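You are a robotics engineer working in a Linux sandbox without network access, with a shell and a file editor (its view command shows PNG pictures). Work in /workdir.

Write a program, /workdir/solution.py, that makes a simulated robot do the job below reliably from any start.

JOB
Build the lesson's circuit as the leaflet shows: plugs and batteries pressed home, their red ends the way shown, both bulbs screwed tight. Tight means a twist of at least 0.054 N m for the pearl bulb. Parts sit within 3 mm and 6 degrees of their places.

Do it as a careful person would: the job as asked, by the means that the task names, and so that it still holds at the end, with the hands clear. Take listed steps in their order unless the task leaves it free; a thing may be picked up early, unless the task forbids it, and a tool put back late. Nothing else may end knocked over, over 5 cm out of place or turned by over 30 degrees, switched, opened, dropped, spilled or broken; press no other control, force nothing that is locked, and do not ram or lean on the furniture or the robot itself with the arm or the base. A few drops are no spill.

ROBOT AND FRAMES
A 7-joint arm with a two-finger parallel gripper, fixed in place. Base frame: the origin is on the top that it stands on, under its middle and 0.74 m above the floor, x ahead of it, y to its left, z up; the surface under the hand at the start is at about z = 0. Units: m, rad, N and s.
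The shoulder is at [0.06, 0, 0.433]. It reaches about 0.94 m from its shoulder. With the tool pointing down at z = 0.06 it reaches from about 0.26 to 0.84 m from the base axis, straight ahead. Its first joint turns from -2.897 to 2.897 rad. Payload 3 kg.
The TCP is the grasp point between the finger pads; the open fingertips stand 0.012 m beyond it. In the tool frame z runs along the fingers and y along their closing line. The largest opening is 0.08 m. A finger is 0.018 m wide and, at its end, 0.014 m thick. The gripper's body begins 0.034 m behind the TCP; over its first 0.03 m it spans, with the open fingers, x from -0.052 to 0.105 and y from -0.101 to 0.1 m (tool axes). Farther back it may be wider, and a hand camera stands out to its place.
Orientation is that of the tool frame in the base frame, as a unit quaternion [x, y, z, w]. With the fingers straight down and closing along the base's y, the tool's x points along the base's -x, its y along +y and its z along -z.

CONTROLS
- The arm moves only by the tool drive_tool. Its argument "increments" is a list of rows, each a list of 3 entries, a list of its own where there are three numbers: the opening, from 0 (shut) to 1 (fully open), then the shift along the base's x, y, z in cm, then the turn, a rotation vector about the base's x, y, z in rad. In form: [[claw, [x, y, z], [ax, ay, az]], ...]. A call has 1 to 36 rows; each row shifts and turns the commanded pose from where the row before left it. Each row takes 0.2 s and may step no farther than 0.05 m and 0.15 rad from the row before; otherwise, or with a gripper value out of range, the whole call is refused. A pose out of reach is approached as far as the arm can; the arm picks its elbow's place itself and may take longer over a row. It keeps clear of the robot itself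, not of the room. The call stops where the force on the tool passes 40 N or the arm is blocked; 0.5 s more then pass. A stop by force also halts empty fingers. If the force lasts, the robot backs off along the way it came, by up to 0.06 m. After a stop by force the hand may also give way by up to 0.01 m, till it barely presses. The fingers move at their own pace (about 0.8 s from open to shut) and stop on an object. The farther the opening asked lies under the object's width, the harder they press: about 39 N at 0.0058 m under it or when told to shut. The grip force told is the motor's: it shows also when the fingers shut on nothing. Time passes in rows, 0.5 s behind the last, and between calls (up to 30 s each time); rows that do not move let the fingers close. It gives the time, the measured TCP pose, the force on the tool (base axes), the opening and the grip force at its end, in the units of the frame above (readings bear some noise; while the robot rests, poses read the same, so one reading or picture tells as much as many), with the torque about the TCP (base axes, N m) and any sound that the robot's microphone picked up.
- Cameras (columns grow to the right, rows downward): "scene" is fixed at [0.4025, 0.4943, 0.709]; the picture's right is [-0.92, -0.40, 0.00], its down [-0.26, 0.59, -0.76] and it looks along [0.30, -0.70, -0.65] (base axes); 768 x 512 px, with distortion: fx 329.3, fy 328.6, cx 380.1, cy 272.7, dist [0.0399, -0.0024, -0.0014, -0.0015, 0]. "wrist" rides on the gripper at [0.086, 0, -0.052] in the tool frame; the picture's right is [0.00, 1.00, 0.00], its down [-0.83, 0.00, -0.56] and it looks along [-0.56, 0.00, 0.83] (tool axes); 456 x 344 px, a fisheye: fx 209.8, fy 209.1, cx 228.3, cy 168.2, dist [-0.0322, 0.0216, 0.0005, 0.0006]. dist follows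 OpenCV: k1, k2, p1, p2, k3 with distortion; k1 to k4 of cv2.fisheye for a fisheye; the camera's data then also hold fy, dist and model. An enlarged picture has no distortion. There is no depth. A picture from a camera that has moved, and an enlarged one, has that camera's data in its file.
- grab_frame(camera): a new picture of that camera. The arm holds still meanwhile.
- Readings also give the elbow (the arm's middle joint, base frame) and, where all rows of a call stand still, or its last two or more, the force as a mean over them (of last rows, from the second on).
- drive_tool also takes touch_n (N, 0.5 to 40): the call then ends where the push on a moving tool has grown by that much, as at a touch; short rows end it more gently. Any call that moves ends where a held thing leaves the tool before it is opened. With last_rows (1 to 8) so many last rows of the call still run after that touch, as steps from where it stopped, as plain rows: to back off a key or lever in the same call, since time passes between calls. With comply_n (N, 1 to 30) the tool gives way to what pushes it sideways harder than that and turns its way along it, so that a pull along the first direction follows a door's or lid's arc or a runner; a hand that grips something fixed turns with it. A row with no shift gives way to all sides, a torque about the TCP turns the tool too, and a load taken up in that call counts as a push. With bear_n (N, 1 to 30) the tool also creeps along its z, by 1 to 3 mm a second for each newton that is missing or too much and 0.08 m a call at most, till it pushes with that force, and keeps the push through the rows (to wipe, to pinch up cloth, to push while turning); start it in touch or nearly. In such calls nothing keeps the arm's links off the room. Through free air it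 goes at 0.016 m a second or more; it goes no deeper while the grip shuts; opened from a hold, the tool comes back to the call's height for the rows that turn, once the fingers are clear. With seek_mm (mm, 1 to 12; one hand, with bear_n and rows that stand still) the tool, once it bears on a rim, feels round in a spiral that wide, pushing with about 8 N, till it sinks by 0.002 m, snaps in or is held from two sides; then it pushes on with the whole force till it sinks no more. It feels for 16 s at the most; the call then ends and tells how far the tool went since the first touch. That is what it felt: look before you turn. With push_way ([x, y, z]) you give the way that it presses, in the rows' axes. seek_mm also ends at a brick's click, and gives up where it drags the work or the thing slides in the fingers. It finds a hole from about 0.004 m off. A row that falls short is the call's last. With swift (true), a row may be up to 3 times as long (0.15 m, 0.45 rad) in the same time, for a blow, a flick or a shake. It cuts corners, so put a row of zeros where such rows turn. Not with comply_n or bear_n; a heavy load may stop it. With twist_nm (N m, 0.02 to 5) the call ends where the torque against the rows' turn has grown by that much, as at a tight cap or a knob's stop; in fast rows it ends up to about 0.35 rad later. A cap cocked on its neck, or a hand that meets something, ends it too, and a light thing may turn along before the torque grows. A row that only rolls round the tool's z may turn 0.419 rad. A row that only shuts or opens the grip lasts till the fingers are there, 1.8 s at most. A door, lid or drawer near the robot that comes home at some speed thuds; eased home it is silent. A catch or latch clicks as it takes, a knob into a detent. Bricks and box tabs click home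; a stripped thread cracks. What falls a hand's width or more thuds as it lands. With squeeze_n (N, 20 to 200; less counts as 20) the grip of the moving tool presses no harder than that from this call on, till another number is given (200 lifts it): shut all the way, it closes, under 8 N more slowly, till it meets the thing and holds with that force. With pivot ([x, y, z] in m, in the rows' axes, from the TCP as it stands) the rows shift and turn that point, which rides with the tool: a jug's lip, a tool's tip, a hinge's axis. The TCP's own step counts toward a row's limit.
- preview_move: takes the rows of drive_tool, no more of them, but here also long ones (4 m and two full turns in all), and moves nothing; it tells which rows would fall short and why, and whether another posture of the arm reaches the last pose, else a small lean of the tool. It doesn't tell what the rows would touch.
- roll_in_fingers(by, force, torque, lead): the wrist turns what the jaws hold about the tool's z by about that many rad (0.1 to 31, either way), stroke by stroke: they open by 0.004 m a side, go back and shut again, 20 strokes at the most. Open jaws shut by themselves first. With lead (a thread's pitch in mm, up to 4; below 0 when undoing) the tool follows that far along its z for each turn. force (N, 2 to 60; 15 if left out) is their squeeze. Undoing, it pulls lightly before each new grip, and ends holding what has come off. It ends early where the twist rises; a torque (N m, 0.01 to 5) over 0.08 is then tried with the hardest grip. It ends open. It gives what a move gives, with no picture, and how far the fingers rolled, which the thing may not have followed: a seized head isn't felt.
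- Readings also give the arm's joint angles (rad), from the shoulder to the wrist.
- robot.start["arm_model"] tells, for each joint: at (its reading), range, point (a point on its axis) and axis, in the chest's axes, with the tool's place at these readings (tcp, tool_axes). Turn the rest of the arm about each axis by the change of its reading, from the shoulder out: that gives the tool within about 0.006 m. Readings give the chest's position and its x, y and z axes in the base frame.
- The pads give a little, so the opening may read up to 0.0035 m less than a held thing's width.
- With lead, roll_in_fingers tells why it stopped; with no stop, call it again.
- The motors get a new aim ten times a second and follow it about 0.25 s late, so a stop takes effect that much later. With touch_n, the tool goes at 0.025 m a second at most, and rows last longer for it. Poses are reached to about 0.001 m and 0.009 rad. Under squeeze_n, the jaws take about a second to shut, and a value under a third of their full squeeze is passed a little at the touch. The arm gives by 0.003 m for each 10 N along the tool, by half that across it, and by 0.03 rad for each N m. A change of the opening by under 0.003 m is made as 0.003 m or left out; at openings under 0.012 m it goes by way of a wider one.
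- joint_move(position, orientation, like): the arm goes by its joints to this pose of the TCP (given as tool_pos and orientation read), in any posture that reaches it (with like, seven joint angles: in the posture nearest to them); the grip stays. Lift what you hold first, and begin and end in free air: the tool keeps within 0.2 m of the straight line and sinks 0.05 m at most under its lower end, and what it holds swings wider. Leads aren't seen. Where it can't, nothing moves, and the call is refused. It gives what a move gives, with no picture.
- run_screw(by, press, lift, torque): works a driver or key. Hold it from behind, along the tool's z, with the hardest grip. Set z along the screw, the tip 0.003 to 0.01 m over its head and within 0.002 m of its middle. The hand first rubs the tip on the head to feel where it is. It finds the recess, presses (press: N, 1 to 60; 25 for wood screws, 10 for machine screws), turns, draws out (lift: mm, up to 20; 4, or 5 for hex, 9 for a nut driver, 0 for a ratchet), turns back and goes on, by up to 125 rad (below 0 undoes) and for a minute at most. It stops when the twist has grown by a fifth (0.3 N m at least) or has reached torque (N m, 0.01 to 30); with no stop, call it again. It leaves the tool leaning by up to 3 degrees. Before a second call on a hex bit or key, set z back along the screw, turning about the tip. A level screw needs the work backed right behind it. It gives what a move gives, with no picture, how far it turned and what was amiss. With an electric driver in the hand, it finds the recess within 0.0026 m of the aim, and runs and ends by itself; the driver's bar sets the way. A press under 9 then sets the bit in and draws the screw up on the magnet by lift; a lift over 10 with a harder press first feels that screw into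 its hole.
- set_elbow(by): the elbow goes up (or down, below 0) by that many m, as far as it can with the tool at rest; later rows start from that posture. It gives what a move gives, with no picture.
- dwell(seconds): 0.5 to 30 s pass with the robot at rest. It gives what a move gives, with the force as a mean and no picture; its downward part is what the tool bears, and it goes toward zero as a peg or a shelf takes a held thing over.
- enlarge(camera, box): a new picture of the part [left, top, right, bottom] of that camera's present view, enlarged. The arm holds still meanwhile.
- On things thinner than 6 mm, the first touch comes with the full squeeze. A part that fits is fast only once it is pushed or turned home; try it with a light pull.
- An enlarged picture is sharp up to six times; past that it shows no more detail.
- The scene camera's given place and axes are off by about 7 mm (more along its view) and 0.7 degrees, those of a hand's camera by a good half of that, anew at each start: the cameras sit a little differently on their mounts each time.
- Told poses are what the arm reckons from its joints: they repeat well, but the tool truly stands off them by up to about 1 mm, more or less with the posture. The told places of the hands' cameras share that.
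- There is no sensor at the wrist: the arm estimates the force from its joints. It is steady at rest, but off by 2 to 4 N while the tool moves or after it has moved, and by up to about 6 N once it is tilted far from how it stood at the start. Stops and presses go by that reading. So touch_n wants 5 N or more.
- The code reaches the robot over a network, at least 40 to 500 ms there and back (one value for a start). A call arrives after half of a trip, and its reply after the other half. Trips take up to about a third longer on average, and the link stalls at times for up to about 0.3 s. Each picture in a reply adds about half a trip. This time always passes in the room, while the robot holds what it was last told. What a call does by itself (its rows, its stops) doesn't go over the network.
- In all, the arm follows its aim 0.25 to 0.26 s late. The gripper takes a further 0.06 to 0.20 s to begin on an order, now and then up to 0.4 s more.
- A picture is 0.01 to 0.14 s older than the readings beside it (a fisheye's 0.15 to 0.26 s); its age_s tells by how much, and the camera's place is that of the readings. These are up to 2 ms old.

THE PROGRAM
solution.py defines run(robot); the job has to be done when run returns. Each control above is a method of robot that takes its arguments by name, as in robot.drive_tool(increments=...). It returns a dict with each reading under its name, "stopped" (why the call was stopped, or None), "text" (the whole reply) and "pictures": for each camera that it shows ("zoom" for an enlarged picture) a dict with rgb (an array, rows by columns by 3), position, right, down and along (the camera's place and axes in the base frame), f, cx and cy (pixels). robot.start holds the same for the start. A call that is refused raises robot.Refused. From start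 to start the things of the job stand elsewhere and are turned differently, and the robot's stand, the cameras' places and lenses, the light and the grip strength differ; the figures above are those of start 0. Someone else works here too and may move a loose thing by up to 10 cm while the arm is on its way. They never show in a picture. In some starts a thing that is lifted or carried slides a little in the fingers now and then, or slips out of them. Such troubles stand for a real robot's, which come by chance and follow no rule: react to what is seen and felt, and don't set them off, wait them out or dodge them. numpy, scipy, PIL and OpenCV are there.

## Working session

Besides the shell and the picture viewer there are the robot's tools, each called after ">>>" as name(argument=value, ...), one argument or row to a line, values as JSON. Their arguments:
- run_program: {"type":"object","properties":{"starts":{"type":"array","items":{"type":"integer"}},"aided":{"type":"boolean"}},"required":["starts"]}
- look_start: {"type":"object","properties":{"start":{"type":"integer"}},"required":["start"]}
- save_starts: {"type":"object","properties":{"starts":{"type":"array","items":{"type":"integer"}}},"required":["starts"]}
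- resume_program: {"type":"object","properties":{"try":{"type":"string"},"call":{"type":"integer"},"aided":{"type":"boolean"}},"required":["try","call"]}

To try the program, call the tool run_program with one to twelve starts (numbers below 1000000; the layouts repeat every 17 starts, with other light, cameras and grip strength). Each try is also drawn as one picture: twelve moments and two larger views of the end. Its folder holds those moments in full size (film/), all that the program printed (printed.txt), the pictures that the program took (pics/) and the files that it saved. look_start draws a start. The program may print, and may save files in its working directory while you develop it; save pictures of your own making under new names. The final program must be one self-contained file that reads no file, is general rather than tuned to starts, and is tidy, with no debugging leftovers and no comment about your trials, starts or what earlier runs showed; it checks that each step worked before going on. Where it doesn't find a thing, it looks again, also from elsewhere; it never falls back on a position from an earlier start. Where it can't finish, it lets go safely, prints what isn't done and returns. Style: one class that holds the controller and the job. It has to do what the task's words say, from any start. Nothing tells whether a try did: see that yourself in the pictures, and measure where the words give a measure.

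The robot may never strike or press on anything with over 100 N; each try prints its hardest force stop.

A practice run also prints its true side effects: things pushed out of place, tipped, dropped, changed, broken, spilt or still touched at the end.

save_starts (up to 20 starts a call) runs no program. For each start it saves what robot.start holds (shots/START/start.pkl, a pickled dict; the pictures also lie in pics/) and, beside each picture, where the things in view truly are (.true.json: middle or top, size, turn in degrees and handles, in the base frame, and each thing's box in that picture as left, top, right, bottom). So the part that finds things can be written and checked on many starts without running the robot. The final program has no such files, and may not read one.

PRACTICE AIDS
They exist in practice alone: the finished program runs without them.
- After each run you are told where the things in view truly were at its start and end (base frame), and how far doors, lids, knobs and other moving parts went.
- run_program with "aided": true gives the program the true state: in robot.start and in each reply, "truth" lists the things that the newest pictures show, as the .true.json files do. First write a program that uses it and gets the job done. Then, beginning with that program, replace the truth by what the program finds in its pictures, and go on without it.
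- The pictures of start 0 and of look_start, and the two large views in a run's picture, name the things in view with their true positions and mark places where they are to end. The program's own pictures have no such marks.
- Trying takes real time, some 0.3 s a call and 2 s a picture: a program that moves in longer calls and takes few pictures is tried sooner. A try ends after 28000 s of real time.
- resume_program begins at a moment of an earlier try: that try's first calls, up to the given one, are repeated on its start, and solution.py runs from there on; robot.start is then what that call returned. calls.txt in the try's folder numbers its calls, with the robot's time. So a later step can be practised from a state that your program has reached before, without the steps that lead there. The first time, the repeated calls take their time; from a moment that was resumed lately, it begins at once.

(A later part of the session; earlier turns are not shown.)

```bash
cd /workdir; sed -n 521,1000p solution.py
```

```text
def inside(view, pixels, margin=3):
    return ((pixels > margin) & (pixels < np.array(view.image.shape[1::-1]) - 1 - margin)).all(-1)


def sample(image, pixels):
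    return cv2.remap(image, pixels.astype(np.float32), None, cv2.INTER_LINEAR, borderMode=cv2.BORDER_REPLICATE)


def from_above(view, frame, reach, height, cell=MM):
    """The level of the given height as seen in the view: its colours, its points, and which of them are in view."""
    x, y = np.meshgrid(np.arange(-reach[0], reach[0], cell), np.arange(-reach[1], reach[1], cell))
    points = apply(frame, np.dstack([x, y, 0 * x]))
    points[..., 2] = height
    pixels = project(view, points)
    return sample(view.image, pixels), points, inside(view, pixels)


def tints(colours):
    red, green, blue = colours[..., 0], colours[..., 1], colours[..., 2]
    total = red + green + blue + 0.12
    return (red - blue) / total, (2 * green - red - blue) / (1.73 * total), np.log(total)


def likeness(tint, paint):
    """From 0 to 1: how well the tints go with the paint."""
    (a, b, level), (u, v, pale, deep, dark, bright) = tint, np.moveaxis(paint, -1, 0)
    share = np.clip((a * u + b * v) / (u * u + v * v), pale, deep)
    off = ((a - share * u) ** 2 + (b - share * v) ** 2) / 0.03 ** 2 + ((level - np.clip(level, dark, bright)) / 0.2) ** 2
    return 1 / (1 + off * off / 4)


def blobs(mask, smallest, largest):
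    """The pixels, as column and row, of each connected patch whose area lies within the limits."""
    count, labels, stats, _ = cv2.connectedComponentsWithStats(mask.astype(np.uint8))
    return [np.argwhere(labels == k)[:, ::-1] for k in range(1, count) if smallest <= stats[k, 4] <= largest]


# ---------------------------------------------------------------- fitting shapes to pictures

def outline(model, T, eye, blinds=()):
    """Points on the edges of the model that the eye sees, their outward normals and the paints within them."""
    own = apply(inverse(T), eye)
    ahead = unit(-own)
    right = unit(np.cross(ahead, np.eye(3)[np.argmin(np.abs(ahead))]))
    basis = np.array([right, np.cross(ahead, right)])
    rows = [model.marks[np.einsum('ni,ni->n', unit(own - model.marks[:, :3]), model.marks[:, 6:9]) > 0.2]]
    for solid in model.solids:
        rays = solid.points - own
        seen = rays @ basis.T * np.linalg.norm(own) / np.maximum(rays @ ahead, MM)[:, None]
        hull = cv2.convexHull(seen.astype(np.float32) * 1000, clockwise=True, returnPoints=False)[:, 0]
        points, ways = along(np.c_[seen, solid.points][hull], model.spacing)
        rows.append(np.c_[points[:, 2:], ways[:, 2:], np.zeros((len(ways), 3)), np.tile(solid.paint, (len(ways), 1))])
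    rows = np.vstack(rows)
    points = apply(T, rows[:, :3])
    normals = unit(np.cross(points - eye, rows[:, 3:6] @ T[:3, :3].T))
    clear = ~hidden(points, eye, *stacked(placed(T, model.cores) + list(blinds)))
    return points[clear], normals[clear], rows[clear, 9:].astype(np.float32)


def find_edges(view, model, T, reach, blinds):
    """For each point of the model's outline, the offset to the likeliest edge in the view and its quality."""
    points, normals, paints = outline(model, T, view.eye[:3, 3], view.blinds + blinds)
    shown = inside(view, project(view, points))
    points, normals, paints = points[shown], normals[shown], paints[shown]
    if not len(points):
        return points, normals, np.zeros(0), np.zeros(0), np.zeros(0)
    pixel = (points - view.eye[:3, 3]) @ view.eye[:3, 2] / view.focal
    step = np.maximum(0.8 * pixel, reach / 10)
    count = int(2 * reach / step.min()) + 5
    offsets = step[:, None] * np.arange(-count, count + 1)
    colours = sample(view.image, project(view, points[:, None] + offsets[..., None] * normals[:, None]))
    like = likeness(tints(colours), paints[:, None])
    slope = np.linalg.norm(colours[:, 2:] - colours[:, :-2], axis=-1) / (colours.mean((1, 2)) + 0.2)[:, None]
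    before, here, after = slope[:, 1:-3], slope[:, 2:-2], slope[:, 3:-1]
    offsets = offsets[:, 3:-3] + step[:, None] * np.clip((after - before) / (4 * here - 2 * after - 2 * before + 1e-6), -1, 1)
    within, beyond = np.maximum(like[:, :-6], like[:, 1:-5]), np.minimum(like[:, 6:], like[:, 5:-1])
    quality = (here >= np.maximum(before, after)) * here ** 2 / (here ** 2 + 0.06 ** 2) * (0.3 + 0.7 * within)
    merit = quality * (1.4 - beyond) * here ** 0.3 * np.exp(-0.5 * (offsets / np.maximum(reach, step[:, None])) ** 2)
    best = np.arange(len(points)), merit.argmax(1)
    return points, normals, offsets[best], quality[best], pixel


def fit(model, T, views, reaches, slack, axes=np.eye(3), blinds=(), expected=None, calibrate=False):
    """Moves the pose till the model's edges lie on the views' edges; returns it and each edge point's support.

    The slack is the spread, along and about the axes, round the expected pose. Several views may each be off a
    little. With calibrate, the error that their cameras have in common is found and taken out of them.
    """
    expected = T if expected is None else expected
    wobble = 0.5 * MM if len(views) > 1 else 1e-6
    prior = np.diag(1 / np.r_[slack, np.repeat([0.01, 0.02] if calibrate else [1e-6, 1e-6], 3), [wobble] * 3 * len(views)])
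    prior[:6, :6] = prior[:6, :6] @ np.kron(np.eye(2), axes.T)
    shifts = np.zeros((len(views), 3))
    for reach in np.multiply(reaches, MM):
        found = []
        for k, view in enumerate(views):
            seen, R = moved(T, shifts[k]), view.eye[:3, :3]
            points, normals, offsets, qualities, pixel = find_edges(view, model, seen, reach, list(blinds))
            rows = np.c_[normals, np.cross(points - seen[:3, 3], normals), -normals @ R,
                         np.cross(normals, points - view.eye[:3, 3]) @ R, np.kron(np.eye(len(views))[k], normals)]
            found.append((rows, offsets, qualities, 0.2 * MM + 0.6 * pixel))
        rows, offsets, qualities, spreads = map(np.concatenate, zip(*found))
        pull = prior @ np.r_[difference(expected, T), np.zeros(6), -shifts.ravel()]
        step = np.zeros(len(prior))
        for width in (1.0, 0.6, 0.3):
            scale = np.maximum(spreads, width * reach)
            weights = np.sqrt(qualities) / (1 + ((offsets - rows @ step) / scale) ** 2) / (2 * scale)
            system = np.vstack([rows * weights[:, None], prior])
            step = np.linalg.solve(system.T @ system, system.T @ np.r_[offsets * weights, pull])
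        T, shifts = nudged(T, step[:6]), shifts + step[12:].reshape(-1, 3)
        for view in views if calibrate else ():
            view.eye = view.eye @ nudged(np.eye(4), step[6:12])
    return T, qualities * np.exp(-0.5 * ((offsets - rows @ step) / (1.5 * spreads)) ** 2)


def merit(found):
    return (found[1] - 0.4).sum()


def agreement(found):
    return found[1].sum() / max(len(found[1]), 40)


def painted(kind, T, views):
    """From 0 to 1: whether each of the thing's paints shows where it should."""
    shares = []
    for solid in kind.rough.solids:
        middle = solid.points.mean(0)
        points = apply(T, middle + np.array([0.3, 0.55, 0.8])[:, None, None] * (solid.points - middle))
        shares.append(max(likeness(tints(sample(view.image, project(view, points))), solid.paint).mean() for view in views))
    return min(1.0, min(shares) / 0.2)


LOOSE = (0.02, 0.02, 0.02, 0.5, 0.5, 0.5)
RESTING = (0.02, 0.02, 0.7 * MM, 0.004, 0.004, 0.5)


# ---------------------------------------------------------------- finding things

def spot_panel(view):
    """The panel's rough pose from the pattern of its brass rings, or None."""
    middle = on_level(view, np.array(view.image.shape[1::-1]) / 2, PANEL_TOP)
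    colours, points, shown = from_above(view, pose(middle), (0.35, 0.35), PANEL_TOP)
    blueness = np.log(colours[..., 2] + 0.05) - np.log(colours[..., :2].mean(-1) + 0.05)
    brass = cv2.GaussianBlur(blueness, (0, 0), 7) - cv2.GaussianBlur(blueness, (0, 0), 2.5)
    spots = points[shown & (brass > 0.05) & (brass == ndimage.maximum_filter(brass, 25))]
    spots = spots[:, 0] + 1j * spots[:, 1]
    rings = (RINGS[:, 0] + 1j * RINGS[:, 1]) * MM
    best = (0, None, None)
    for first, second in itertools.permutations(spots, 2):
        if abs(abs(second - first) - 2 * PIN_OFFSET * MM) < 3 * MM:
            trials = first + (second - first) / abs(second - first) * (rings - rings[::2, None])
            misses = np.abs(trials[..., None] - spots)
            votes = np.exp(-(misses.min(2) / 0.008) ** 2).sum(1)
            if votes.max() > best[0]:
                best = (votes.max(), misses[votes.argmax()].min(1) < 0.01, spots[misses[votes.argmax()].argmin(1)])
    votes, good, found = best
    if votes < 15:
        return None
    yaw = np.angle(np.vdot(rings[good] - rings[good].mean(), found[good] - found[good].mean()))
    place = found[good].mean() - rings[good].mean() * np.exp(1j * yaw)
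    return flat(place.real, place.imag, 0, yaw)


def edge_maps(view, tolerance):
    """For each of eight directions, how sharp an edge across it lies within the tolerance; stacked one below another."""
    level = cv2.blur(view.image.mean(2), (15, 15)) + 0.2
    dx, dy = (cv2.Sobel(view.image, -1, *order, scale=0.2) for order in ((1, 0), (0, 1)))
    xx, xy, yy = (cv2.blur((a * b).sum(2), (3, 3)) / level ** 2 for a, b in ((dx, dx), (dx, dy), (dy, dy)))
    size = 2 * int(tolerance) + 1
    window = cv2.getStructuringElement(cv2.MORPH_ELLIPSE, (size, size))
    maps = []
    for angle in np.arange(8, dtype=np.float32) * np.float32(np.pi / 4):
        across = (xx - yy) * np.cos(angle) + 2 * xy * np.sin(angle)
        sharp = np.maximum(across / (xx + yy + 0.07 ** 2), 0) ** 2
        maps.append(cv2.blur(cv2.dilate(sharp, window), (size, size)))
    return np.vstack(maps)


def ground(points, boards):
    """The height of the table or the board under each point."""
    heights = np.zeros(np.shape(points)[:-1])
    for board in boards:
        over = (np.abs(apply(inverse(board.pose), points)[..., :2]) < board.kind.boxes[0][1][:2]).all(-1)
        heights = np.where(over, board.kind.top, heights)
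    return heights


def settled(kind, T, boards):
    """The nearest pose in which the thing rests on what is under it."""
    def tip(rest):
        return np.arccos(np.clip(T[2, :3] @ rest[0], -1, 1)) - rest[1] * DEG
    rest = min(kind.rests, key=lambda rest: abs(tip(rest)))
    axes = turn(unit(np.cross(T[:3, :3] @ rest[0], Z)), tip(rest)) @ T[:3, :3]
    return pose((*T[:2, 3], ground(T[:3, 3], boards) + rest[2] * MM), axes)


def guesses(kind, views, near, boards, taken):
    """The likeliest rough poses of a kind of thing close to a point: those at rest, and any."""
    steps = np.arange(-24, 25, 3) * MM
    places = np.array(list(itertools.product(near[0] + steps, near[1] + steps, np.array([0, 10, 19, -9]) * MM)))
    lifts = places[:, 2].copy()
    places[:, 2] = ground(places, boards) + kind.rests[0][2] * MM + lifts
    free = np.all([places[:, 2] > 5 * MM] + [np.linalg.norm(places - other, axis=1) > 0.013 for other in taken], 0)
    places, lifts = places[free], lifts[free]
    scores = np.zeros((len(kind.attitudes), len(places)))
    paints = np.array([solid.paint for solid in kind.rough.solids])
    for view in views:
        eye, down = view.eye[:3, 3], np.array([0, len(view.image)])
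        depth, depths = (near - eye) @ view.eye[:3, 2], (places - eye) @ view.eye[:3, 2]
        edges, tint = edge_maps(view, 1.5 * MM * view.focal / depth), tints(view.image)
        colours = np.vstack([cv2.blur(likeness(tint, paint), (5, 5)) for paint in paints])
        middles, scales = project(view, places)[:, None], (depth / depths)[:, None, None]
        for k, attitude in enumerate(kind.attitudes):
            points, normals, within = outline(kind.rough, pose(near, attitude), eye)
            pixels = project(view, points)
            outward = project(view, points + 2.5 * MM * normals) - pixels
            at = middles + (pixels - project(view, near)) * scales
            direction = np.round(np.arctan2(outward[:, 1], outward[:, 0]) / (np.pi / 8))[:, None] % 8 * down
            layer = np.abs(within[:, None] - paints).sum(2).argmin(1)[:, None] * down
            score = (sample(edges, at + direction) + 0.6 * sample(colours, at + (layer - outward))
                     - 0.3 * sample(colours, at + (layer + outward)))
            scores[k] += (score * inside(view, at)).mean(1)
    level = np.array([np.allclose(settled(kind, pose(axes=R), [])[:3, :3], R, atol=0.01) for R in kind.attitudes])
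    return [[pose(places[table[k].argmax()], kind.attitudes[k]) for k in np.argsort(-table.max(1))[:4]]
            for table in (scores * level[:, None] * (lifts == 0), scores)]


def locate(kind, views, near, boards, blinds, taken=()):
    """The best fit of a kind of thing close to a point; one at rest is preferred to one that leans."""
    def refine(model, T, reaches, resting):
        start = settled(kind, T, boards) if resting else T
        return fit(model, start, views, reaches, RESTING if resting else LOOSE, blinds=blinds)

    best = []
    for resting, starts in zip((True, False), guesses(kind, views, near, boards, taken)):
        rough = sorted((refine(kind.rough, T, (3, 2, 1.5, 1), resting) for T in starts), key=merit)
        starts = [T @ twin for T, _ in rough[-1:] for twin in kind.twins] + [T for T, _ in best]
        best.append(max((refine(kind.shape, T, (2, 1.2, 0.8, 0.5), resting) for T in starts), key=merit))
    lying, leaning = best
    off = difference(leaning[0], settled(kind, leaning[0], boards))
    if abs(off[2]) < 5 * MM and np.linalg.norm(off[3:]) < 7 * DEG:
        return max(lying, refine(kind.shape, leaning[0], (2, 1.2, 0.8, 0.5), True), key=merit)
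    return leaning if merit(leaning) > merit(lying) + 0.12 * abs(merit(lying)) + 4 else lying


def conviction(kind, found, views):
    """How surely a fit shows that kind of thing; edges that it would have hidden from view count against it."""
    edges = sum(len(outline(kind.shape, found[0], view.eye[:3, 3])[0]) for view in views)
    return (merit(found) - 0.2 * (edges - len(found[1]))) / np.sqrt(edges + 1) * painted(kind, found[0], views)


def identify(views, near, boards, blinds, taken):
    """The part that lies close to a point, away from the places taken, or None."""
    around = [tints(from_above(view, pose(near), (0.035, 0.035), near[2])[0]) for view in views]
    slabs, parts = stacked([placed(board.pose, board.kind.boxes)[0] for board in boards]), []
    for kind in KINDS:
        if min((likeness(tint, kind.paint) > 0.5).sum() for tint in around) > 100:
            found = locate(kind, views, near, boards, blinds, taken)
            if (all(np.linalg.norm(found[0][:3, 3] - other) > 0.012 for other in taken)
                    and box_gaps([found[0]], kind.boxes[:1], slabs).min() > -4 * MM):
                parts.append(new_part(kind, found[0], conviction(kind, found, views)))
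    return max((part for part in parts if part.conviction > 1.3), key=lambda part: part.conviction, default=None)


def new_part(kind, T, sureness, place=None):
    return SimpleNamespace(kind=kind, pose=T, conviction=sureness, place=place, done=False)


def spot_racks(view, frame):
    """Rough poses of the wooden rectangles that the view shows whole."""
    colours, points, shown = from_above(view, frame, (0.3, 0.3), RACK_TOP, 2 * MM)
    wood = cv2.morphologyEx((shown & (likeness(tints(colours), PAINTS['wood']) > 0.5)).astype(np.uint8),
                            cv2.MORPH_OPEN, np.ones((4, 4)))
    found = []
    for blob in blobs(wood, 7000, 16000):
        corners = cv2.boxPoints(cv2.minAreaRect(points[blob[:, 1], blob[:, 0], :2].astype(np.float32)))
        short, long = sorted(np.diff(corners[:3], axis=0), key=np.linalg.norm)
        if np.allclose(np.linalg.norm([short, long], axis=1), (0.2, 0.26), atol=0.025):
            found.append(flat(*corners.mean(0), 0, np.arctan2(short[1], short[0])))
    return found


def spot_leaflet(view, panel):
    """The middle of the leaflet's foot behind the panel: the nearest long line at which the table turns into paper."""
    best, foot = 0.0, panel @ flat(0, 0.13, 0)
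    for yaw in np.arange(-15, 15.1, 0.5) * DEG:
        colours, _, shown = from_above(view, panel @ flat(0, 0.19, 0, yaw), (0.08, 0.07), 0)
        level = np.log(colours.sum(2) + 0.12)
        rise = np.percentile((level[4:] - level[:-4]) * (shown[4:] & shown[:-4]), 30, axis=1)
        if rise.max() > best:
            row = np.argmax(rise > 0.6 * rise.max())
            best, foot = rise.max(), panel @ flat(0, 0.19, 0, yaw) @ flat(0, row * MM - 0.069, 0)
    x, z = np.meshgrid(np.arange(-360, 361), np.arange(4, 100, 2))
    pixels = project(view, apply(foot @ LEAFLET_LEAN, np.dstack([x, 0 * x, z]) * MM))
    level = ndimage.median_filter(np.percentile(np.log(sample(view.image, pixels).sum(2) + 0.12), 90, axis=0), 21)
    shown = inside(view, pixels).mean(0) > 0.5
    rise = (level[8:] - level[:-8]) * (shown[8:] & shown[:-8])
    left = np.argmax(rise[:-LEAFLET_WIDTH] - rise[LEAFLET_WIDTH:])
    return foot @ flat((x[0, left + 4] + LEAFLET_WIDTH / 2) * MM, 0, 0)


def strangers(view, frame, reach, boards, blinds):
    """What stands out from the table and the boards: a mask of small things, one of bulky ones, and their points."""
    def disk(size):
        return cv2.getStructuringElement(cv2.MORPH_ELLIPSE, (size, size))

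    def tidy(mask, *steps):
        for operation, size in steps:
            mask = cv2.morphologyEx(mask.astype(np.uint8), operation, disk(size))
        return mask > 0

    colours, points, shown = from_above(view, frame, reach, RACK_TOP, 2 * MM)
    shown &= ~hidden(points.reshape(-1, 3), view.eye[:3, 3], *stacked(view.blinds + blinds)).reshape(shown.shape)
    tint, heights = tints(colours), ground(points, boards)
    like = {name: likeness(tint, paint) > 0.5 for name, paint in PAINTS.items()}
    vivid = shown & np.any([like[name] for name in ('blue', 'navy', 'green', 'yellow', 'orange', 'red')], 0) & ~like['wood']
    neutral = shown & (np.hypot(tint[0], tint[1]) < 0.07)
    rim = tidy(heights > 0, (cv2.MORPH_GRADIENT, 5))
    dark = neutral & (cv2.morphologyEx(tint[2], cv2.MORPH_BLACKHAT, disk(25)) > 0.5) & (tint[2] < 0.1)
    pale = neutral & (cv2.morphologyEx(tint[2], cv2.MORPH_TOPHAT, disk(17)) > 0.12)
    bulky = np.zeros_like(vivid)
    for blob in blobs(tidy(vivid, (cv2.MORPH_CLOSE, 3), (cv2.MORPH_OPEN, 3)), 1400, np.inf):
        bulky[blob[:, 1], blob[:, 0]] = True
    mask = vivid | dark | (pale & (heights < PANEL_TOP)) | (neutral & (heights == RACK_TOP) & ~rim)
    return tidy(mask & ~tidy(bulky, (cv2.MORPH_DILATE, 5)), (cv2.MORPH_CLOSE, 3), (cv2.MORPH_OPEN, 4)), bulky, points


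def likeliest(chart, things, slabs, tried):
    """The most thing-like spot of a chart that no known thing explains: its score and its point.

    Gaps between the slabs are shady and count less. The spots tried so far come with the share that each keeps.
    """
    mask = chart.mask.astype(np.float32)
    pixels = project(chart.view, chart.points)
    known = np.zeros(chart.view.image.shape[:2], np.uint8)
    for thing in things:
        outer = apply(thing.pose, np.vstack([solid.points for solid in thing.kind.shape.solids]))
        cv2.fillConvexPoly(known, cv2.convexHull(np.clip(project(chart.view, outer), -9999, 9999).astype(np.int32)), 1)
    mask *= cv2.dilate(sample(known, pixels), np.ones((5, 5))) == 0
    score = cv2.GaussianBlur(mask, (0, 0), 3) + cv2.GaussianBlur(mask, (0, 0), 6) - cv2.GaussianBlur(mask, (0, 0), 14)
    score *= np.where((point_gaps(chart.points, *stacked(slabs)) < 0.045).sum(-1) > 1, 0.25, 1.0)
    for point, share in tried:
        score[np.linalg.norm(chart.points[..., :2] - point[:2], axis=-1) < 0.018] *= share
    peak = np.unravel_index(score.argmax(), score.shape)
    return score[peak], chart.points[peak]


# ---------------------------------------------------------------- the robot and its job

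TRAVEL_FLOOR, HOVER, TRAVEL_CEILING = 0.08, 0.135, 0.42
LIFT, SHOVE, STRIDE = 0.03, 0.06, 2.5 * MM
ELBOW_ROOM = 0.155  # How far a socket should be from the trunk's axis.
SWERVE = 53  # How far a pushed board turns, in rad, by the length of the push times its distance from the middle.
STRAY = 0.042  # How far a board may be slid from where it stood.
PLAY = 3.5 * MM
ARM_GAP = 0.015
BOLDEST = 3 * MM  # How much of its margin the hand may give up where nothing else helps; to the trunk, four times that.
USUAL_STRAIN = 0.8
TIGHT = 0.08  # The twist that a bulb is turned to, in N m.
FIRM = 16  # The push that beds a part that has snapped in, in N.
SURE = 2.5
PATIENCE, TIME_LIMIT = 30, 5000
ZONES = [(-0.34, 0), (0.34, 0), (0, -0.05), (-0.36, -0.22), (0.36, -0.22), (-0.38, 0.2), (0.38, 0.2), (0, -0.25),
         (-0.58, 0), (0.58, 0)]


class Setback(Exception):
    """A step did not work out."""


class CircuitBuilder:
    """Finds the parts, plans each one's way to its place on the panel and puts it there."""

    def __init__(self, robot):
        self.robot = robot
        self.random = np.random.default_rng(0)
        self.heard, self.at_rest = '', True
        self.note(robot.start)
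        self.aim, self.claw = self.tool, 1.0
        self.lens = robot.start['pictures']['wrist']
        self.mount = inverse(self.tool) @ camera_pose(self.lens)
        self.gain, self.fix = 1 / 255, np.eye(4)
        self.panel = self.leaflet = self.held = self.in_hand = None
        self.boards, self.parts, self.clutter, self.way_out = [], [], [], []
        self.bare_spots, self.attempts = [], []
        self.last_seen = None
        self.surveyed, self.fumbles, self.boldness, self.patience = False, 0, 0.0, PATIENCE
        self.places = [SimpleNamespace(step=step, kind=kind, pose=flat(x * MM, y * MM, kind.home), stiff=False)
                       for step, items in enumerate(LESSON) for kind, (x, y) in items]

    # ------------------------------------------------------------ talking to the robot

    def call(self, control, **arguments):
        try:
            reply = getattr(self.robot, control)(**arguments)
        except self.robot.Refused as refusal:
            raise Setback(f'{control} was refused: {refusal}') from None
        if 'tool_pos' in reply:
            self.note(reply)
        self.at_rest = control in ('dwell', 'enlarge')
        return reply

    def note(self, reply):
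        self.tool = pose(reply['tool_pos'], Rotation.from_quat(reply['orientation']).as_matrix())
        self.joints = np.array(reply['joint angles'])
        self.gap, self.force, self.clock = reply['finger_gap'], np.array(reply['force']), reply['clock']
        self.heard += str(reply.get('heard') or '')

    def rows(self, waypoints, step):
        rows = []
        for start, end in zip([self.aim, *waypoints], waypoints):
            change = difference(end, start)
            count = int(np.ceil(max(1, np.linalg.norm(change[:3]) / step, np.linalg.norm(change[3:]) / 0.1)))
            rows += [[self.claw, (change[:3] * 100 / count).tolist(), (change[3:] / count).tolist()]] * count
        return rows

    def drive(self, waypoints, step=0.02, **options):
        """Straight lines through the poses; whether the tool got to the last one without a stop."""
        rows = self.rows(waypoints, step)
        for first in range(0, len(rows), 36):
            reply = self.call('drive_tool', increments=rows[first:first + 36], **options)
            stopped = reply['stopped'] or 'short by' in reply['text']
            if stopped:
                break
        self.aim = self.tool if stopped else waypoints[-1]
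        self.check_grip(reply)
        return not stopped

    def shift(self, by, **options):
        return self.drive([moved(self.aim, by)], **options)

    def settle(self, waypoints):
        """Goes through the poses, and takes out what the readings then show the tool to be off by."""
        arrived = self.drive(waypoints)
        error = difference(waypoints[-1], self.tool)
        if not arrived or np.linalg.norm(error[:3]) > 5 * MM or np.linalg.norm(error[3:]) > 0.05:
            self.aim = self.tool
            raise Setback('the hand did not get where it was sent')
        if np.linalg.norm(error[:3]) > 0.7 * MM or np.linalg.norm(error[3:]) > 0.012:
            self.drive([nudged(self.aim, error)])

    def set_opening(self, opening, **options):
        self.claw = float(np.clip(opening / FULL_OPENING, 0, 1))
        self.drive([self.aim], **options)

    def check_grip(self, reply):
        if self.held and (self.gap < 5 * MM or 'left the tool' in str(reply['stopped'])):
            part, self.held = self.held, None
            self.lose(part, (self.tool @ self.in_hand)[:3, 3], 'slipped out of the fingers')

    # ------------------------------------------------------------ moving through free air

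    def furniture(self, margin=0.0):
        boxes = STAND + (placed(self.panel.origin, SURROUNDINGS) if self.panel else [])
        if self.leaflet is not None:
            boxes += placed(self.leaflet, LEAFLET_BOXES)
        return [(T, half + margin) for T, half in boxes]

    def things(self, *without):
        """The boxes of the boards and of the parts that lie or sit somewhere."""
        return [box for thing in self.boards + self.parts if all(thing is not other for other in (self.held, *without))
                for box in placed(thing.pose, thing.kind.boxes)]

    def room(self, *without):
        """Everything that is known to be in the way, as stacked boxes."""
        table = span((-2000, 2000), (-2000, 2000), (-100, 0))
        return stacked([table] + self.furniture(2.5 * MM) + self.things(*without) + self.clutter)

    def air(self):
        """The same for free travel: a floor covers all that is low, and the leaflet too until it is found."""
        floor = 0.3 if self.leaflet is None else TRAVEL_FLOOR
        return stacked([span((-2000, 2000), (-2000, 2000), (-100, floor / MM))] + self.furniture())

    def carried(self):
        boxes = HAND_BODY + fingers(self.gap)
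        return boxes + placed(self.in_hand, self.held.kind.boxes) if self.held else boxes
```

```bash
cd /workdir; sed -n 1001,1490p solution.py
```

```text
    def air_gaps(self, joints, air, leeway=0.0):
        return np.minimum(arm_gaps(joints, air, leeway), box_gaps(link_frames(joints)[:, 7], self.carried(), air).min(1))

    def route(self, goal):
        """Postures from here to the goal, with clear straight joint moves between them."""
        air = self.air()
        nodes = [self.joints, goal]
        leeway = 4 * BOLDEST * (self.air_gaps(np.array(nodes), air).min() < ARM_GAP)
        needed = min(0.02, self.air_gaps(np.array(nodes), air, leeway).min() - 2 * MM)
        for end in nodes[:2]:
            tool = link_frames(end)[7]
            outward = unit((tool[:3, 3] - SHOULDER) * [1, 1, 0])
            for shift in (0.06 * Z, 0.14 * Z, 0.08 * (Z + outward), 0.08 * (Z - outward)):
                nodes.append(nearest_posture(moved(tool, shift), end))
            nodes += [np.array([np.arctan2(outward[1], outward[0]), -0.3, 0, bend, 0, 0.85, end[6]]) for bend in (2.55, 2.75)]
        nodes = [joints for joints in nodes if joints is not None]
        for extra in (0, 30, 80):
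            for _ in range(extra):
                mix = nodes[0] + (goal - nodes[0]) * self.random.random() + self.random.normal(0, 0.4, 7)
                nodes.append(np.clip(mix, *JOINT_RANGE.T))
            tools = link_frames(nodes)[:, 7]
            fitting = self.air_gaps(np.array(nodes), air, leeway) > needed
            fitting &= (tools[:, 2, 3] < TRAVEL_CEILING) & (tools[:, 2, 2] < -0.3)
            nodes = nodes[:2] + list(itertools.compress(nodes[2:], fitting[2:]))
            queue, reached = [(0.0, 0.0, (0,))], set()
            while queue:
                _, length, path = heapq.heappop(queue)
                here = nodes[path[-1]]
                if path[-1] in reached:
                    continue
                if len(path) > 1:
                    before = nodes[path[-2]]
                    samples = np.linspace(before, here, 3 + int(np.linalg.norm(here - before) / 0.04))
                    if self.air_gaps(samples, air, leeway).min() < needed:
                        continue
                if path[-1] == 1:
                    return [nodes[k] for k in path[1:]]
                reached.add(path[-1])
                for k, node in enumerate(nodes):
                    if k not in reached:
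                        further = length + 0.3 + np.linalg.norm(node - here)
                        heapq.heappush(queue, (further + np.linalg.norm(goal - node), further, path + (k,)))
        raise Setback('there is no clear way for the arm')

    def swing(self, goal, splits=4):
        """One straight joint move; if it is long or the robot refuses it, its halves."""
        start, tool = self.joints, link_frames(goal)[7]
        if np.abs(goal - start).max() < 1.5 or not splits:
            try:
                reply = self.call('joint_move', position=tool[:3, 3].tolist(), like=goal.tolist(),
                                  orientation=Rotation.from_matrix(tool[:3, :3]).as_quat().tolist())
            except Setback:
                if not splits:
                    raise
            else:
                self.aim = self.tool if reply['stopped'] else tool
                self.check_grip(reply)
                if reply['stopped']:
                    raise Setback('a move was stopped: ' + reply['stopped'])
                return
        self.swing((start + goal) / 2, splits - 1)
        self.swing(goal, splits - 1)

    def travel(self, goal):
        self.withdraw()
        for joints in self.route(goal):
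            self.swing(joints)

    def descend(self, tool, way):
        """Takes the hand along a planned way to just above the tool's pose."""
        self.travel(way.joints)
        self.way_out = [moved(tool, shift) for shift in way.up]
        self.settle([moved(tool, shift) for shift in way.down])

    def withdraw(self):
        """Back up into free air along the way that the hand came down."""
        for _ in range(3):
            ahead = [T for T in self.way_out if T[2, 3] > self.tool[2, 3] + MM]
            if not ahead or self.drive(ahead, step=0.015):
                break
        self.way_out = []

    def best_posture(self, tool, room, needed):
        """The easiest clear posture for the tool's pose, with its cost; (None, inf) if there is none."""
        found = postures(tool)
        costs = strain(found) + 0.02 * ((found - self.joints) ** 2).sum(1)
        order = np.argsort(costs)
        for some, tolerance in ((order[:6], 1.0), (order, np.inf)):
            if len(some):
                gaps = arm_gaps(found[some], room, 4 * self.boldness)
                totals = np.where(gaps > needed, costs[some] + 3 * np.exp((needed - gaps) / 0.008), np.inf)
                if totals.min() < costs[some[0]] + tolerance:
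                    return found[some[np.argmin(totals)]], totals.min()
        return None, np.inf

    # ------------------------------------------------------------ looking

    def look(self, point, radius):
        """An enlarged view from the hand's camera of a ball round the point."""
        if not self.at_rest:
            self.check_grip(self.call('dwell', seconds=0.5))
        local = apply(inverse(self.tool @ self.mount @ self.fix), point)
        size = np.array(self.lens['rgb'].shape[1::-1])
        half = np.minimum(self.lens['f'] * np.arctan2(radius, np.linalg.norm(local)), size / 2)
        middle = np.clip(lens_pixels(self.lens, local)[0], half, size - half)
        box = np.r_[middle - half, middle + half].round().astype(int).tolist()
        picture = self.call('enlarge', camera='wrist', box=box)['pictures']['zoom']
        return as_view(picture, self.gain, self.fix, placed(self.tool, HAND_BODY + fingers(self.gap)))

    def blinds(self, *without):
        """The boxes that may hide a thing from the camera."""
        boxes = self.things(*without) + self.furniture()
        if self.held and all(self.held is not other for other in without):
            boxes += placed(self.tool @ self.in_hand, self.held.kind.boxes)
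        return [(T, np.maximum(half - 1.5 * MM, MM)) for T, half in boxes]

    def view_from(self, point, radius, distance, slant, others=(), heading=None):
        """Takes the camera to a place that suits the distance and slant asked, away from the other views, and looks."""
        count = 4000
        lean = Rotation.from_rotvec(self.random.normal(0, 0.28, (count, 3)) * [1, 1, 0])
        axes = (lean * Rotation.from_rotvec(self.random.uniform(-np.pi, np.pi, (count, 1)) * Z)).as_matrix() @ DOWNWARD
        leeway = max(0.0, 28 * DEG - np.arctan2(radius, distance)) * self.random.uniform(-1, 1, (2, count))
        rays = unit(np.column_stack([-np.tan(18 * DEG + leeway[0]), np.tan(leeway[1]), np.ones(count)]))
        rays = np.einsum('nij,nj->ni', axes, rays)
        stretch = 1 + self.random.random(count) ** 3
        places = point - (distance * stretch)[:, None] * rays - axes @ self.mount[:3, 3]
        costs = (np.abs(np.arccos(-rays[:, 2]) / DEG - slant) / 8) ** 2 + 4 * (stretch - 1) + lean.magnitude()
        costs += 2 * np.linalg.norm(places - self.tool[:3, 3], axis=1)
        costs += 0.3 * Rotation.from_matrix(axes @ self.tool[:3, :3].T).magnitude()
        for other in others:
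            costs += np.maximum(50 - np.arccos(rays @ unit(point - other.eye[:3, 3])) / DEG, 0) / 5
        if heading is not None:
            costs += 3 * (1 - axes[:, :, 0] @ heading)
        wrists = places - 0.207 * axes[:, :, 2] - SHOULDER
        costs[(np.linalg.norm(wrists, axis=1) > 0.78) | (places[:, 2] < HOVER)] = np.inf
        air, blinds, options = self.air(), stacked(self.blinds()), []
        probes = point + 0.3 * radius * np.array([X, -X, Y, -Y, 0 * Z])
        probes[:, 2] = np.maximum(point[2] - 0.01, ground(probes, self.boards) + 5 * MM)
        for k in np.argsort(costs)[:np.isfinite(costs).sum()]:
            tool = pose(places[k], axes[k])
            if box_gaps([tool], self.carried(), air).min() > 0.02:
                joints, effort = self.best_posture(tool, air, 0.025)
                if joints is not None:
                    covered = hidden(probes, (tool @ self.mount)[:3, 3], *blinds).mean()
                    options.append((costs[k] + effort + 5 * covered, joints))
            if len(options) == 25:
                break
        if not options:
            raise Setback('there is no place to look from')
        self.travel(min(options, key=lambda option: option[0])[1])
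        return self.look(point, radius)

    def find_panel(self):
        """Looks down on the table from high up, in one direction after another, till the panel shows."""
        self.leaflet = None
        self.shift((0.42 - self.aim[2, 3]) * Z, step=0.045)
        for reach, bearing in itertools.product((0.44, 0.55), (0.1, -0.5, 0.7, -1.1, 1.3)):
            tool = spun(Z, bearing) @ pose((reach, 0, 0.42), turn(Y, 10 * DEG) @ DOWNWARD)
            joints, _ = self.best_posture(tool, self.air(), ARM_GAP)
            if joints is None:
                continue
            self.travel(joints)
            view = self.look(apply(spun(Z, bearing), (reach - 0.06, 0, PANEL_TOP)), 0.24)
            T = spot_panel(view)
            if T is not None:
                white = from_above(view, T, (0.14, 0.06), PANEL_TOP)[0].reshape(-1, 3)
                self.gain = 0.7 / 255 / np.median(white, 0)
                self.panel = SimpleNamespace(kind=PANEL, pose=T, origin=T)
                self.boards = [self.panel]
                return
        raise Setback('the panel was not found')

    def calibrate(self):
        """Views of the panel from all round give its pose and the camera's true place on the hand."""
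        middle = apply(self.panel.pose, PANEL_TOP * Z)
        views = [self.view_from(middle, radius, distance, slant, heading=self.panel.pose[:3, :3] @ turn(Z, side * DEG) @ X)
                 for radius, distance, slant, side in ((0.17, 0.33, 8, -90), (0.13, 0.2, 28, -90), (0.13, 0.2, 25, 0),
                                                       (0.17, 0.3, 25, 60), (0.13, 0.2, 25, 180), (0.17, 0.3, 25, 140))]
        told = views[0].eye
        found = fit(PANEL.shape, self.panel.pose, views, (8, 6, 5, 4, 3, 2, 1, 0.7, 0.5),
                    (1, 1, 0.2 * MM, 0.0003, 0.0003, 1), blinds=self.blinds(self.panel), calibrate=True)
        if agreement(found) < 0.5:
            raise Setback('the views of the panel do not agree')
        self.panel.pose, self.fix = found[0], self.fix @ inverse(told) @ views[0].eye

    def find_racks(self):
        """Finds the rack on either side of the panel; the one that shows bulb holes more clearly is the lamp rack."""
        sides, views = [], []
        for x, y in ZONES[:2]:
            zone = self.panel.pose @ flat(x, y, RACK_TOP)
            for radius, slant in ((0.23, 0), (0.28, 20), (0.32, 30)):
                view = self.view_from(zone[:3, 3], radius, 0.42, slant)
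                outlines = sorted(spot_racks(view, zone), key=lambda T: np.linalg.norm(T[:3, 3] - zone[:3, 3]))
                if outlines:
                    sides.append([max((fit(rack.shape, outlines[0] @ spun(Z, yaw), [view], (4, 3, 2, 1, 0.7), RESTING)
                                       for yaw in (0, np.pi)), key=merit) for rack in RACKS])
                    break
            views.append((zone, view))
        sides.sort(key=lambda fits: merit(fits[1]) - merit(fits[0]))
        self.boards += [SimpleNamespace(kind=RACKS[k], pose=fits[k][0], origin=fits[k][0]) for k, fits in enumerate(sides)]
        return [self.chart(zone, view) for zone, view in views]

    def chart(self, zone, view):
        """A map of what stands out in a view; what is bulky there counts as clutter."""
        mask, bulky, points = strangers(view, zone, (0.26, 0.28), self.boards, self.furniture(0.012))
        for row, column in np.argwhere(ndimage.uniform_filter(bulky * 1.0, 9)[4::9, 4::9] > 0.5) * 9 + 4:
            cell = pose((*points[row, column, :2], 0.012), zone[:3, :3])
            if all(np.linalg.norm(cell[:3, 3] - other[:3, 3]) > 0.015 for other, _ in self.clutter):
                self.clutter.append((cell, np.array([0.009, 0.009, 0.012])))
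        return SimpleNamespace(view=view, mask=mask, points=points)

    def survey(self):
        self.find_panel()
        view = self.view_from(apply(self.panel.pose, (0, 0.14, 0)), 0.36, 0.45, 10)
        self.leaflet = spot_leaflet(view, self.panel.pose)
        self.calibrate()
        self.leaflet = spot_leaflet(self.view_from(apply(self.leaflet, (0, 0, 0.02)), 0.28, 0.36, 10), self.panel.pose)
        self.search(KINDS, self.find_racks(), thorough=False)
        self.surveyed = True

    def missing(self, kind, sureness=0.0):
        known = sum(part.kind is kind and part.conviction > sureness for part in self.parts)
        return sum(place.kind is kind for place in self.places) > known

    def search(self, kinds, charts=(), thorough=True):
        """Inspects whatever stands out on the table, zone by zone, till these kinds of part are all accounted for."""
        zones = [self.panel.pose @ flat(x, y, RACK_TOP) for x, y in ZONES]
        if self.last_seen is not None:
            zones.sort(key=lambda zone: np.linalg.norm(zone[:2, 3] - self.last_seen[:2]))
            zones.insert(0, pose((*self.last_seen[:2], RACK_TOP), self.panel.pose[:3, :3]))
        visits = [(zone, 5, 0.45) for zone in zones[len(charts):]]
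        visits += [(zone, 35, 0.25) for zone in zones if thorough]
        slabs = [placed(board.pose, board.kind.boxes)[0] for board in self.boards] + placed(self.leaflet, LEAFLET_BOXES)
        charts, tried, least, in_vain = list(charts), [], 0.45, 0
        while any(self.missing(kind, SURE) for kind in kinds) and self.clock < TIME_LIMIT:
            shares = [(point, 0.0) for point in tried] + [(point, 0.4) for point in self.bare_spots]
            leads = [likeliest(chart, self.parts, slabs, shares) for chart in charts]
            score, point = max(leads, key=lambda lead: lead[0], default=(0, None))
            if score > least and in_vain < 8:
                tried.append(point)
                part = self.inspect(point)
                in_vain = 0 if part and part.conviction > SURE else in_vain + 1
                if not part:
                    self.bare_spots.append(point)
            elif visits and any(self.missing(kind) for kind in kinds):
                (zone, slant, least), in_vain = visits.pop(0), 0
                charts.append(self.chart(zone, self.view_from(zone[:3, 3], 0.2, 0.36, slant)))
            else:
                return

    def close_views(self, point):
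        first = self.view_from(point, 0.06, 0.22, 28)
        return [first, self.view_from(point, 0.06, 0.22, 28, [first])]

    def inspect(self, point):
        """Close views of a spot, twice where in doubt. A part that lies there becomes known; one too many is forgotten."""
        part, taken = None, [other.pose[:3, 3] for other in self.parts]
        for _ in range(2):
            point = np.r_[point[:2], ground(point, self.boards) + 0.012]
            found = identify(self.close_views(point), point, self.boards, self.blinds(), taken)
            part = max(filter(None, (part, found)), key=lambda each: each.conviction, default=None)
            if not part or part.conviction > SURE:
                break
            point = part.pose[:3, 3]
        if part:
            for place in self.places:
                if place.kind is part.kind and not self.occupant(place):
                    self.take_stand(part, place)
            surplus = not self.missing(part.kind)
            self.parts.append(part)
            if surplus:
                self.forget(min(self.loose(part.kind), key=lambda other: other.conviction))
        return part

    def follow(self, part, point):
        """Looks how a part has come to rest near the point."""
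        self.forget(part)
        self.last_seen = point
        self.inspect(point)

    def take_stand(self, part, place):
        """Notes that a part stands in the holes of a place, the right way round, if its pose shows that."""
        home = self.panel.pose @ place.pose
        off = min((difference(part.pose @ turned, home) for turned in part.kind.alike), key=lambda off: off[3:] @ off[3:])
        leeway = 1.8 * MM if part.kind is BULB and off[2] > BULB.proud else 5 * MM
        if np.hypot(*off[:2]) < leeway and -3 * MM < off[2] < part.kind.rim - 2 * MM and np.linalg.norm(off[3:]) < 20 * DEG:
            part.place, part.pose = place, moved(home, off[:3])

    def sight_place(self, place, views):
        """The part that the views show at a place on the panel, or None."""
        kind, home = place.kind, self.panel.pose @ place.pose
        lean = 0.15 if kind is BULB else 0.05
        found = max((fit(kind.shape, moved(home, share * kind.rim * Z), views, (3, 2, 1.2, 0.8, 0.5),
                         (2 * MM, 2 * MM, 4 * MM, lean, lean, 0.05), blinds=self.blinds(self.occupant(place)))
                     for share in (0, 0.35, 0.7)), key=merit)
        if agreement(found) < 0.45 or painted(kind, found[0], views) < 0.5:
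            return None
        part = new_part(kind, found[0], np.inf)
        self.take_stand(part, place)
        return part if part.place or kind is BULB else None

    def look_again(self, places):
        """Finds the parts that the places need; one that was lost may stand at its place, or have moved with its board."""
        if self.last_seen is not None and any(self.missing(place.kind) for place in places):
            for board in self.boards:
                if ground(self.last_seen, [board]):
                    self.refind(board)
            for place in places:
                point = (self.panel.pose @ place.pose)[:3, 3]
                if self.missing(place.kind) and not self.occupant(place) and np.hypot(*(point - self.last_seen)[:2]) < 0.03:
                    self.parts += filter(None, [self.sight_place(place, self.close_views(point))])
        self.search([place.kind for place in places if self.missing(place.kind)])
        self.last_seen = None

    def forget(self, part):
        self.parts = [other for other in self.parts if other is not part]

    def lose(self, part, point, why):
        self.forget(part)
        self.last_seen = point
        if part.conviction < SURE:
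            self.bare_spots.append(point)
        raise Setback(f'the {part.kind.name} {why}')

    def confirm(self, part):
        """Checks from where the hand hovers that the part is still there, and sharpens its pose."""
        view = self.look(part.pose[:3, 3], 0.05)
        across, upward = (MM, 2 * MM) if part.place else (3 * MM, 0.3 * MM)
        found = fit(part.kind.shape, part.pose, [view], (3, 2, 1.2, 0.8, 0.5), (across, across, upward, 0.01, 0.01, 0.1),
                    blinds=self.blinds(part))
        if agreement(found) < 0.42 or np.linalg.norm(found[0][:3, 3] - part.pose[:3, 3]) > 6 * MM:
            self.lose(part, part.pose[:3, 3], 'is not where it was')
        part.pose = found[0]

    def sight_held(self):
        """Measures how the part lies in the fingers; one that has slid far is to be laid down and gripped anew.

        Its kind lists slips across the view, in depth and in lean. A wider one counts only where it fits clearly better.
        """
        kind, expected = self.held.kind, self.tool @ self.in_hand
        view = self.look(expected[:3, 3], 0.045)
        ray, closing = unit(expected[:3, 3] - view.eye[:3, 3]), self.tool[:3, 1]
        axes = np.column_stack([unit(np.cross(closing, ray)), closing, unit(ray - closing * (ray @ closing))])

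        def refine(slip, start):
            slack = np.array([slip[0] * MM, 0.7 * MM, slip[1] * MM, 0.02, slip[2], 0.02])
            step = np.r_[axes @ (slack[:3] * (start[0], 0, start[1])), closing * slack[4] * start[2]]
            return fit(kind.shape, nudged(expected, step), [view], (2, 1.2, 0.8, 0.5, 0.4), slack, axes)

        found = refine(kind.slips[0], (0, 0, 0))
        for slip in kind.slips[1:]:
            if agreement(found) < 0.85:
                other = max((refine(slip, start) for start in itertools.product((-2, 0, 2), repeat=3)), key=merit)
                found = other if agreement(other) > agreement(found) + 0.15 else found
        slid = agreement(found) < 0.33
        if slid:
            starts = itertools.product(np.arange(-3, 3.1, 0.75), np.arange(-3, 3.1, 1.5), range(-4, 5))
            found = max((refine((7, 7, 0.25), start) for start in starts), key=merit)
            self.fumbles = max(self.fumbles, 2 if agreement(found) > 0.5 else 4)
        if agreement(found) > 0.33:
            self.in_hand = inverse(self.tool) @ found[0]
        if slid:
            raise Setback(f'the {kind.name} has slid in the fingers')

    def sight_board(self, board, point):
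        """The board's pose as the camera sees it from here."""
        view = self.look(point, 0.075)
        slack = (0.7 * MM, 0.7 * MM, 0.5 * MM, 0.002, 0.002, 0.004)
        found = fit(board.kind.shape, board.pose, [view], (3, 2, 1.2, 0.8, 0.5, 0.4), slack, blinds=self.blinds(board))
        if agreement(found) > 0.35:
            return found[0]
        if self.refind(board):
            raise Setback('a board has moved')
        raise Setback('the holes are not to be seen')

    def riders(self, board):
        return [part for part in self.parts if part is not self.held and ground(part.pose[:3, 3], [board])]

    def refind(self, board, views=None):
        """Measures a whole board's pose anew; whether it has moved. What is on it has then moved with it."""
        views = views or [self.view_from(apply(board.pose, board.kind.top * Z), 0.26, 0.42, 5)]
        riders = self.riders(board)
        blinds, load = self.blinds(board, *riders), [box for part in riders for box in placed(part.pose, part.kind.boxes)]

        def refine(x, y):
            start = board.pose @ flat(x, y, 0)
            return fit(board.kind.shape, start, views, (12, 8, 5, 3, 2, 1), RESTING,
                       blinds=blinds + placed(start @ inverse(board.pose), load))

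        found = here = refine(0, 0)
        if agreement(here) < 0.5:
            steps = np.arange(-0.1, 0.11, 0.025)
            found = max((refine(x, y) for x in steps for y in steps), key=merit)
        change = np.linalg.norm(difference(found[0], board.pose) * [1, 1, 0, 0, 0, 0.15])
        if agreement(found) < 0.45 or change < 1.5 * MM:
            return False
        level = flat(*found[0][:2, 3], 0, np.arctan2(found[0][1, 0], found[0][0, 0]))
        for part in riders:
            part.pose = level @ inverse(board.pose) @ part.pose
        board.pose = level
        return True

    # ------------------------------------------------------------ planning grips

    def spots(self, part, place):
        """Where the part may be set down: at its place, in a rack's free holes, or lying on a free patch."""
        kind, here, spots = part.kind, (self.tool if part is self.held else part.pose)[:3, 3], []
        goals = ('home', 'entry') if place else ('patch',) if part is self.held else ('rack', 'patch')

        def add(role, board, T, rim, cost, tips=()):
            alike = [T @ turned for turned in kind.alike]
            cost += 0 if role in ('home', 'entry') else 3 * np.linalg.norm(T[:3, 3] - here)
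            poses = alike + [moved(each @ spun(X, tip * DEG), 3 * MM * Z) for each in alike for tip in tips]
            spots.append(SimpleNamespace(role=role, board=board, poses=np.array(poses), resting=len(alike), rest=T, rim=rim,
                                         cost=cost, final=role in goals))

        if place and kind is not BULB:
            add('home', self.panel, self.panel.pose @ place.pose, kind.rim, 0.0)
        if place and kind.entry:
            add('entry', self.panel, moved(self.panel.pose @ place.pose, kind.entry * Z), kind.rim - kind.entry, 2.0)
        others = np.array([other.pose[:2, 3] for other in self.parts if other is not self.held] + [(9, 9)])
        for rack in self.boards[1:]:
            holes = rack.kind.bulb_holes if kind is BULB else rack.kind.cradles if kind is BATTERY else rack.kind.sockets
            for (x, y), yaw in itertools.product(holes, (0, np.pi)[:1 + (len(kind.alike) == 1)]):
                T = rack.pose @ flat(x * MM, y * MM, RACK_TOP + kind.rests[-1][2] * MM, yaw)
                if np.linalg.norm(others - T[:2, 3], axis=1).min() > 0.036:
                    add('rack', rack, T, kind.rim, 0.6)
        axis, angle, height = kind.rests[0]
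        lying = Rotation.align_vectors([turn(Y, angle * DEG) @ Z], [axis])[0].as_matrix()
        plug_sides = (0, np.pi) if len(kind.alike) == 1 else (0,)
        for point, yaw, side in itertools.product(self.free_patches(here), np.arange(8) * np.pi / 4, plug_sides):
            T = pose(point + (height + 1) * MM * Z, turn(Z, yaw) @ lying) @ spun(X, side)
            add('patch', None, T, 0.0, 1.6, (-20, 20) if len(kind.alike) < 3 else ())
        return spots

    def free_patches(self, near):
        """A few points on the table or a rack with much room round them, the first ones near the given point."""
        x, y = np.meshgrid(np.arange(-0.45, 0.46, 0.015), np.arange(-0.21, 0.13, 0.015))
        points = apply(self.panel.pose, np.column_stack([x.ravel(), y.ravel(), 0 * x.ravel()]))
        rim = 0.035 * np.array([X, -X, Y, -Y])
        heights = ground(points[:, None] + rim, self.boards)
        points[:, 2] = heights[:, 0]
        frames, halves = self.room()
        gaps = point_gaps(points + 0.012 * Z, frames, halves)
        gaps[frames[:, 2, 3] + halves[:, 2] < points[:, 2:] + MM] = 1
        scores = np.minimum(gaps.min(1), 0.08) - 0.2 * np.abs(np.hypot(*points[:, :2].T) - 0.5) + points[:, 2]
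        scores[(np.ptp(heights, axis=1) > 0) | (points[:, 2] > RACK_TOP) | (gaps.min(1) < 0.035)] = -np.inf
        patches = []
        for pull in (0.25, 0.25, 0.1, 0, 0, 0):
            if np.isfinite(scores.max()):
                patches.append(points[np.argmax(scores - pull * np.linalg.norm(points - near, axis=1))])
                scores[np.linalg.norm(points - patches[-1], axis=1) < 0.09] = -np.inf
        return patches

    def tightness(self, tools, opening, room, leniency=0.0):
        """A cost for each tool pose that grows as the hand comes close to something; infinite where it would touch."""
        near = point_gaps(tools[:, :3, 3].mean(0), *room) < 0.22
        gaps = box_gaps(tools, fingers(opening) + HAND_BODY, (room[0][near], room[1][near]), 0.015)
        tips, rest = gaps[:, :2].min(1) + leniency - 0.5 * MM, gaps[:, 2:].min(1) + leniency - 2 * MM
        least = np.minimum(tips, rest)
        costs = 2 * np.exp(-tips / (1.5 * MM)) + 3 * np.exp(-rest / (3 * MM)) + 4 * (least < 0)
        return np.where(least > -MM, costs, np.inf)

    def misgivings(self, tools):
        """A cost for each tool pose that is like those tried since the last part got home."""
        return sum(4 * np.exp(-10 * (((tools - T) * [1, 1, 1, 20]) ** 2).sum((-2, -1))) for T in self.attempts)

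    def way_up(self, tool, width, room, load=(), may_slide=False):
        """A clear way between a tool pose and free air: its cost, the shifts down and up, and the posture at its top.

        A load that lies under an edge is slid out from there first.
        """
        def clear(shifts, boxes, needed):
            return box_gaps([moved(tool, shift) for shift in shifts], boxes, room).min() > needed

        def postures_along(shifts):
            path = [lowest]
            for shift in shifts:
                joints = nearest_posture(moved(tool, shift), path[-1])
                if joints is None or np.abs(joints - path[-1]).max() > 0.45:
                    return None
                path.append(joints)
            return np.array(path) if arm_gaps(np.array(path), room, 4 * self.boldness).min() > ARM_GAP else None

        lowest, cost = self.best_posture(tool, room, ARM_GAP)
        hand, outward = HAND_BODY + fingers(width + 2 * PLAY), unit((tool[:3, 3] - SHOULDER) * [1, 1, 0])
        rise = max(HOVER - tool[2, 3] - LIFT, 0.01)
        slides = [0 * Z] + [reach * turn(Z, k * np.pi / 6) @ X for reach in (0.02, 0.035) for k in range(12) if may_slide]
        for slant in () if lowest is None else (Z, Z + 0.7 * outward, Z - 0.4 * outward, Z + 1.5 * outward):
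            shifts = np.array([LIFT * Z / 2] + [LIFT * Z + rise * slant * share for share in (0, 0.3, 0.65, 1)])
```

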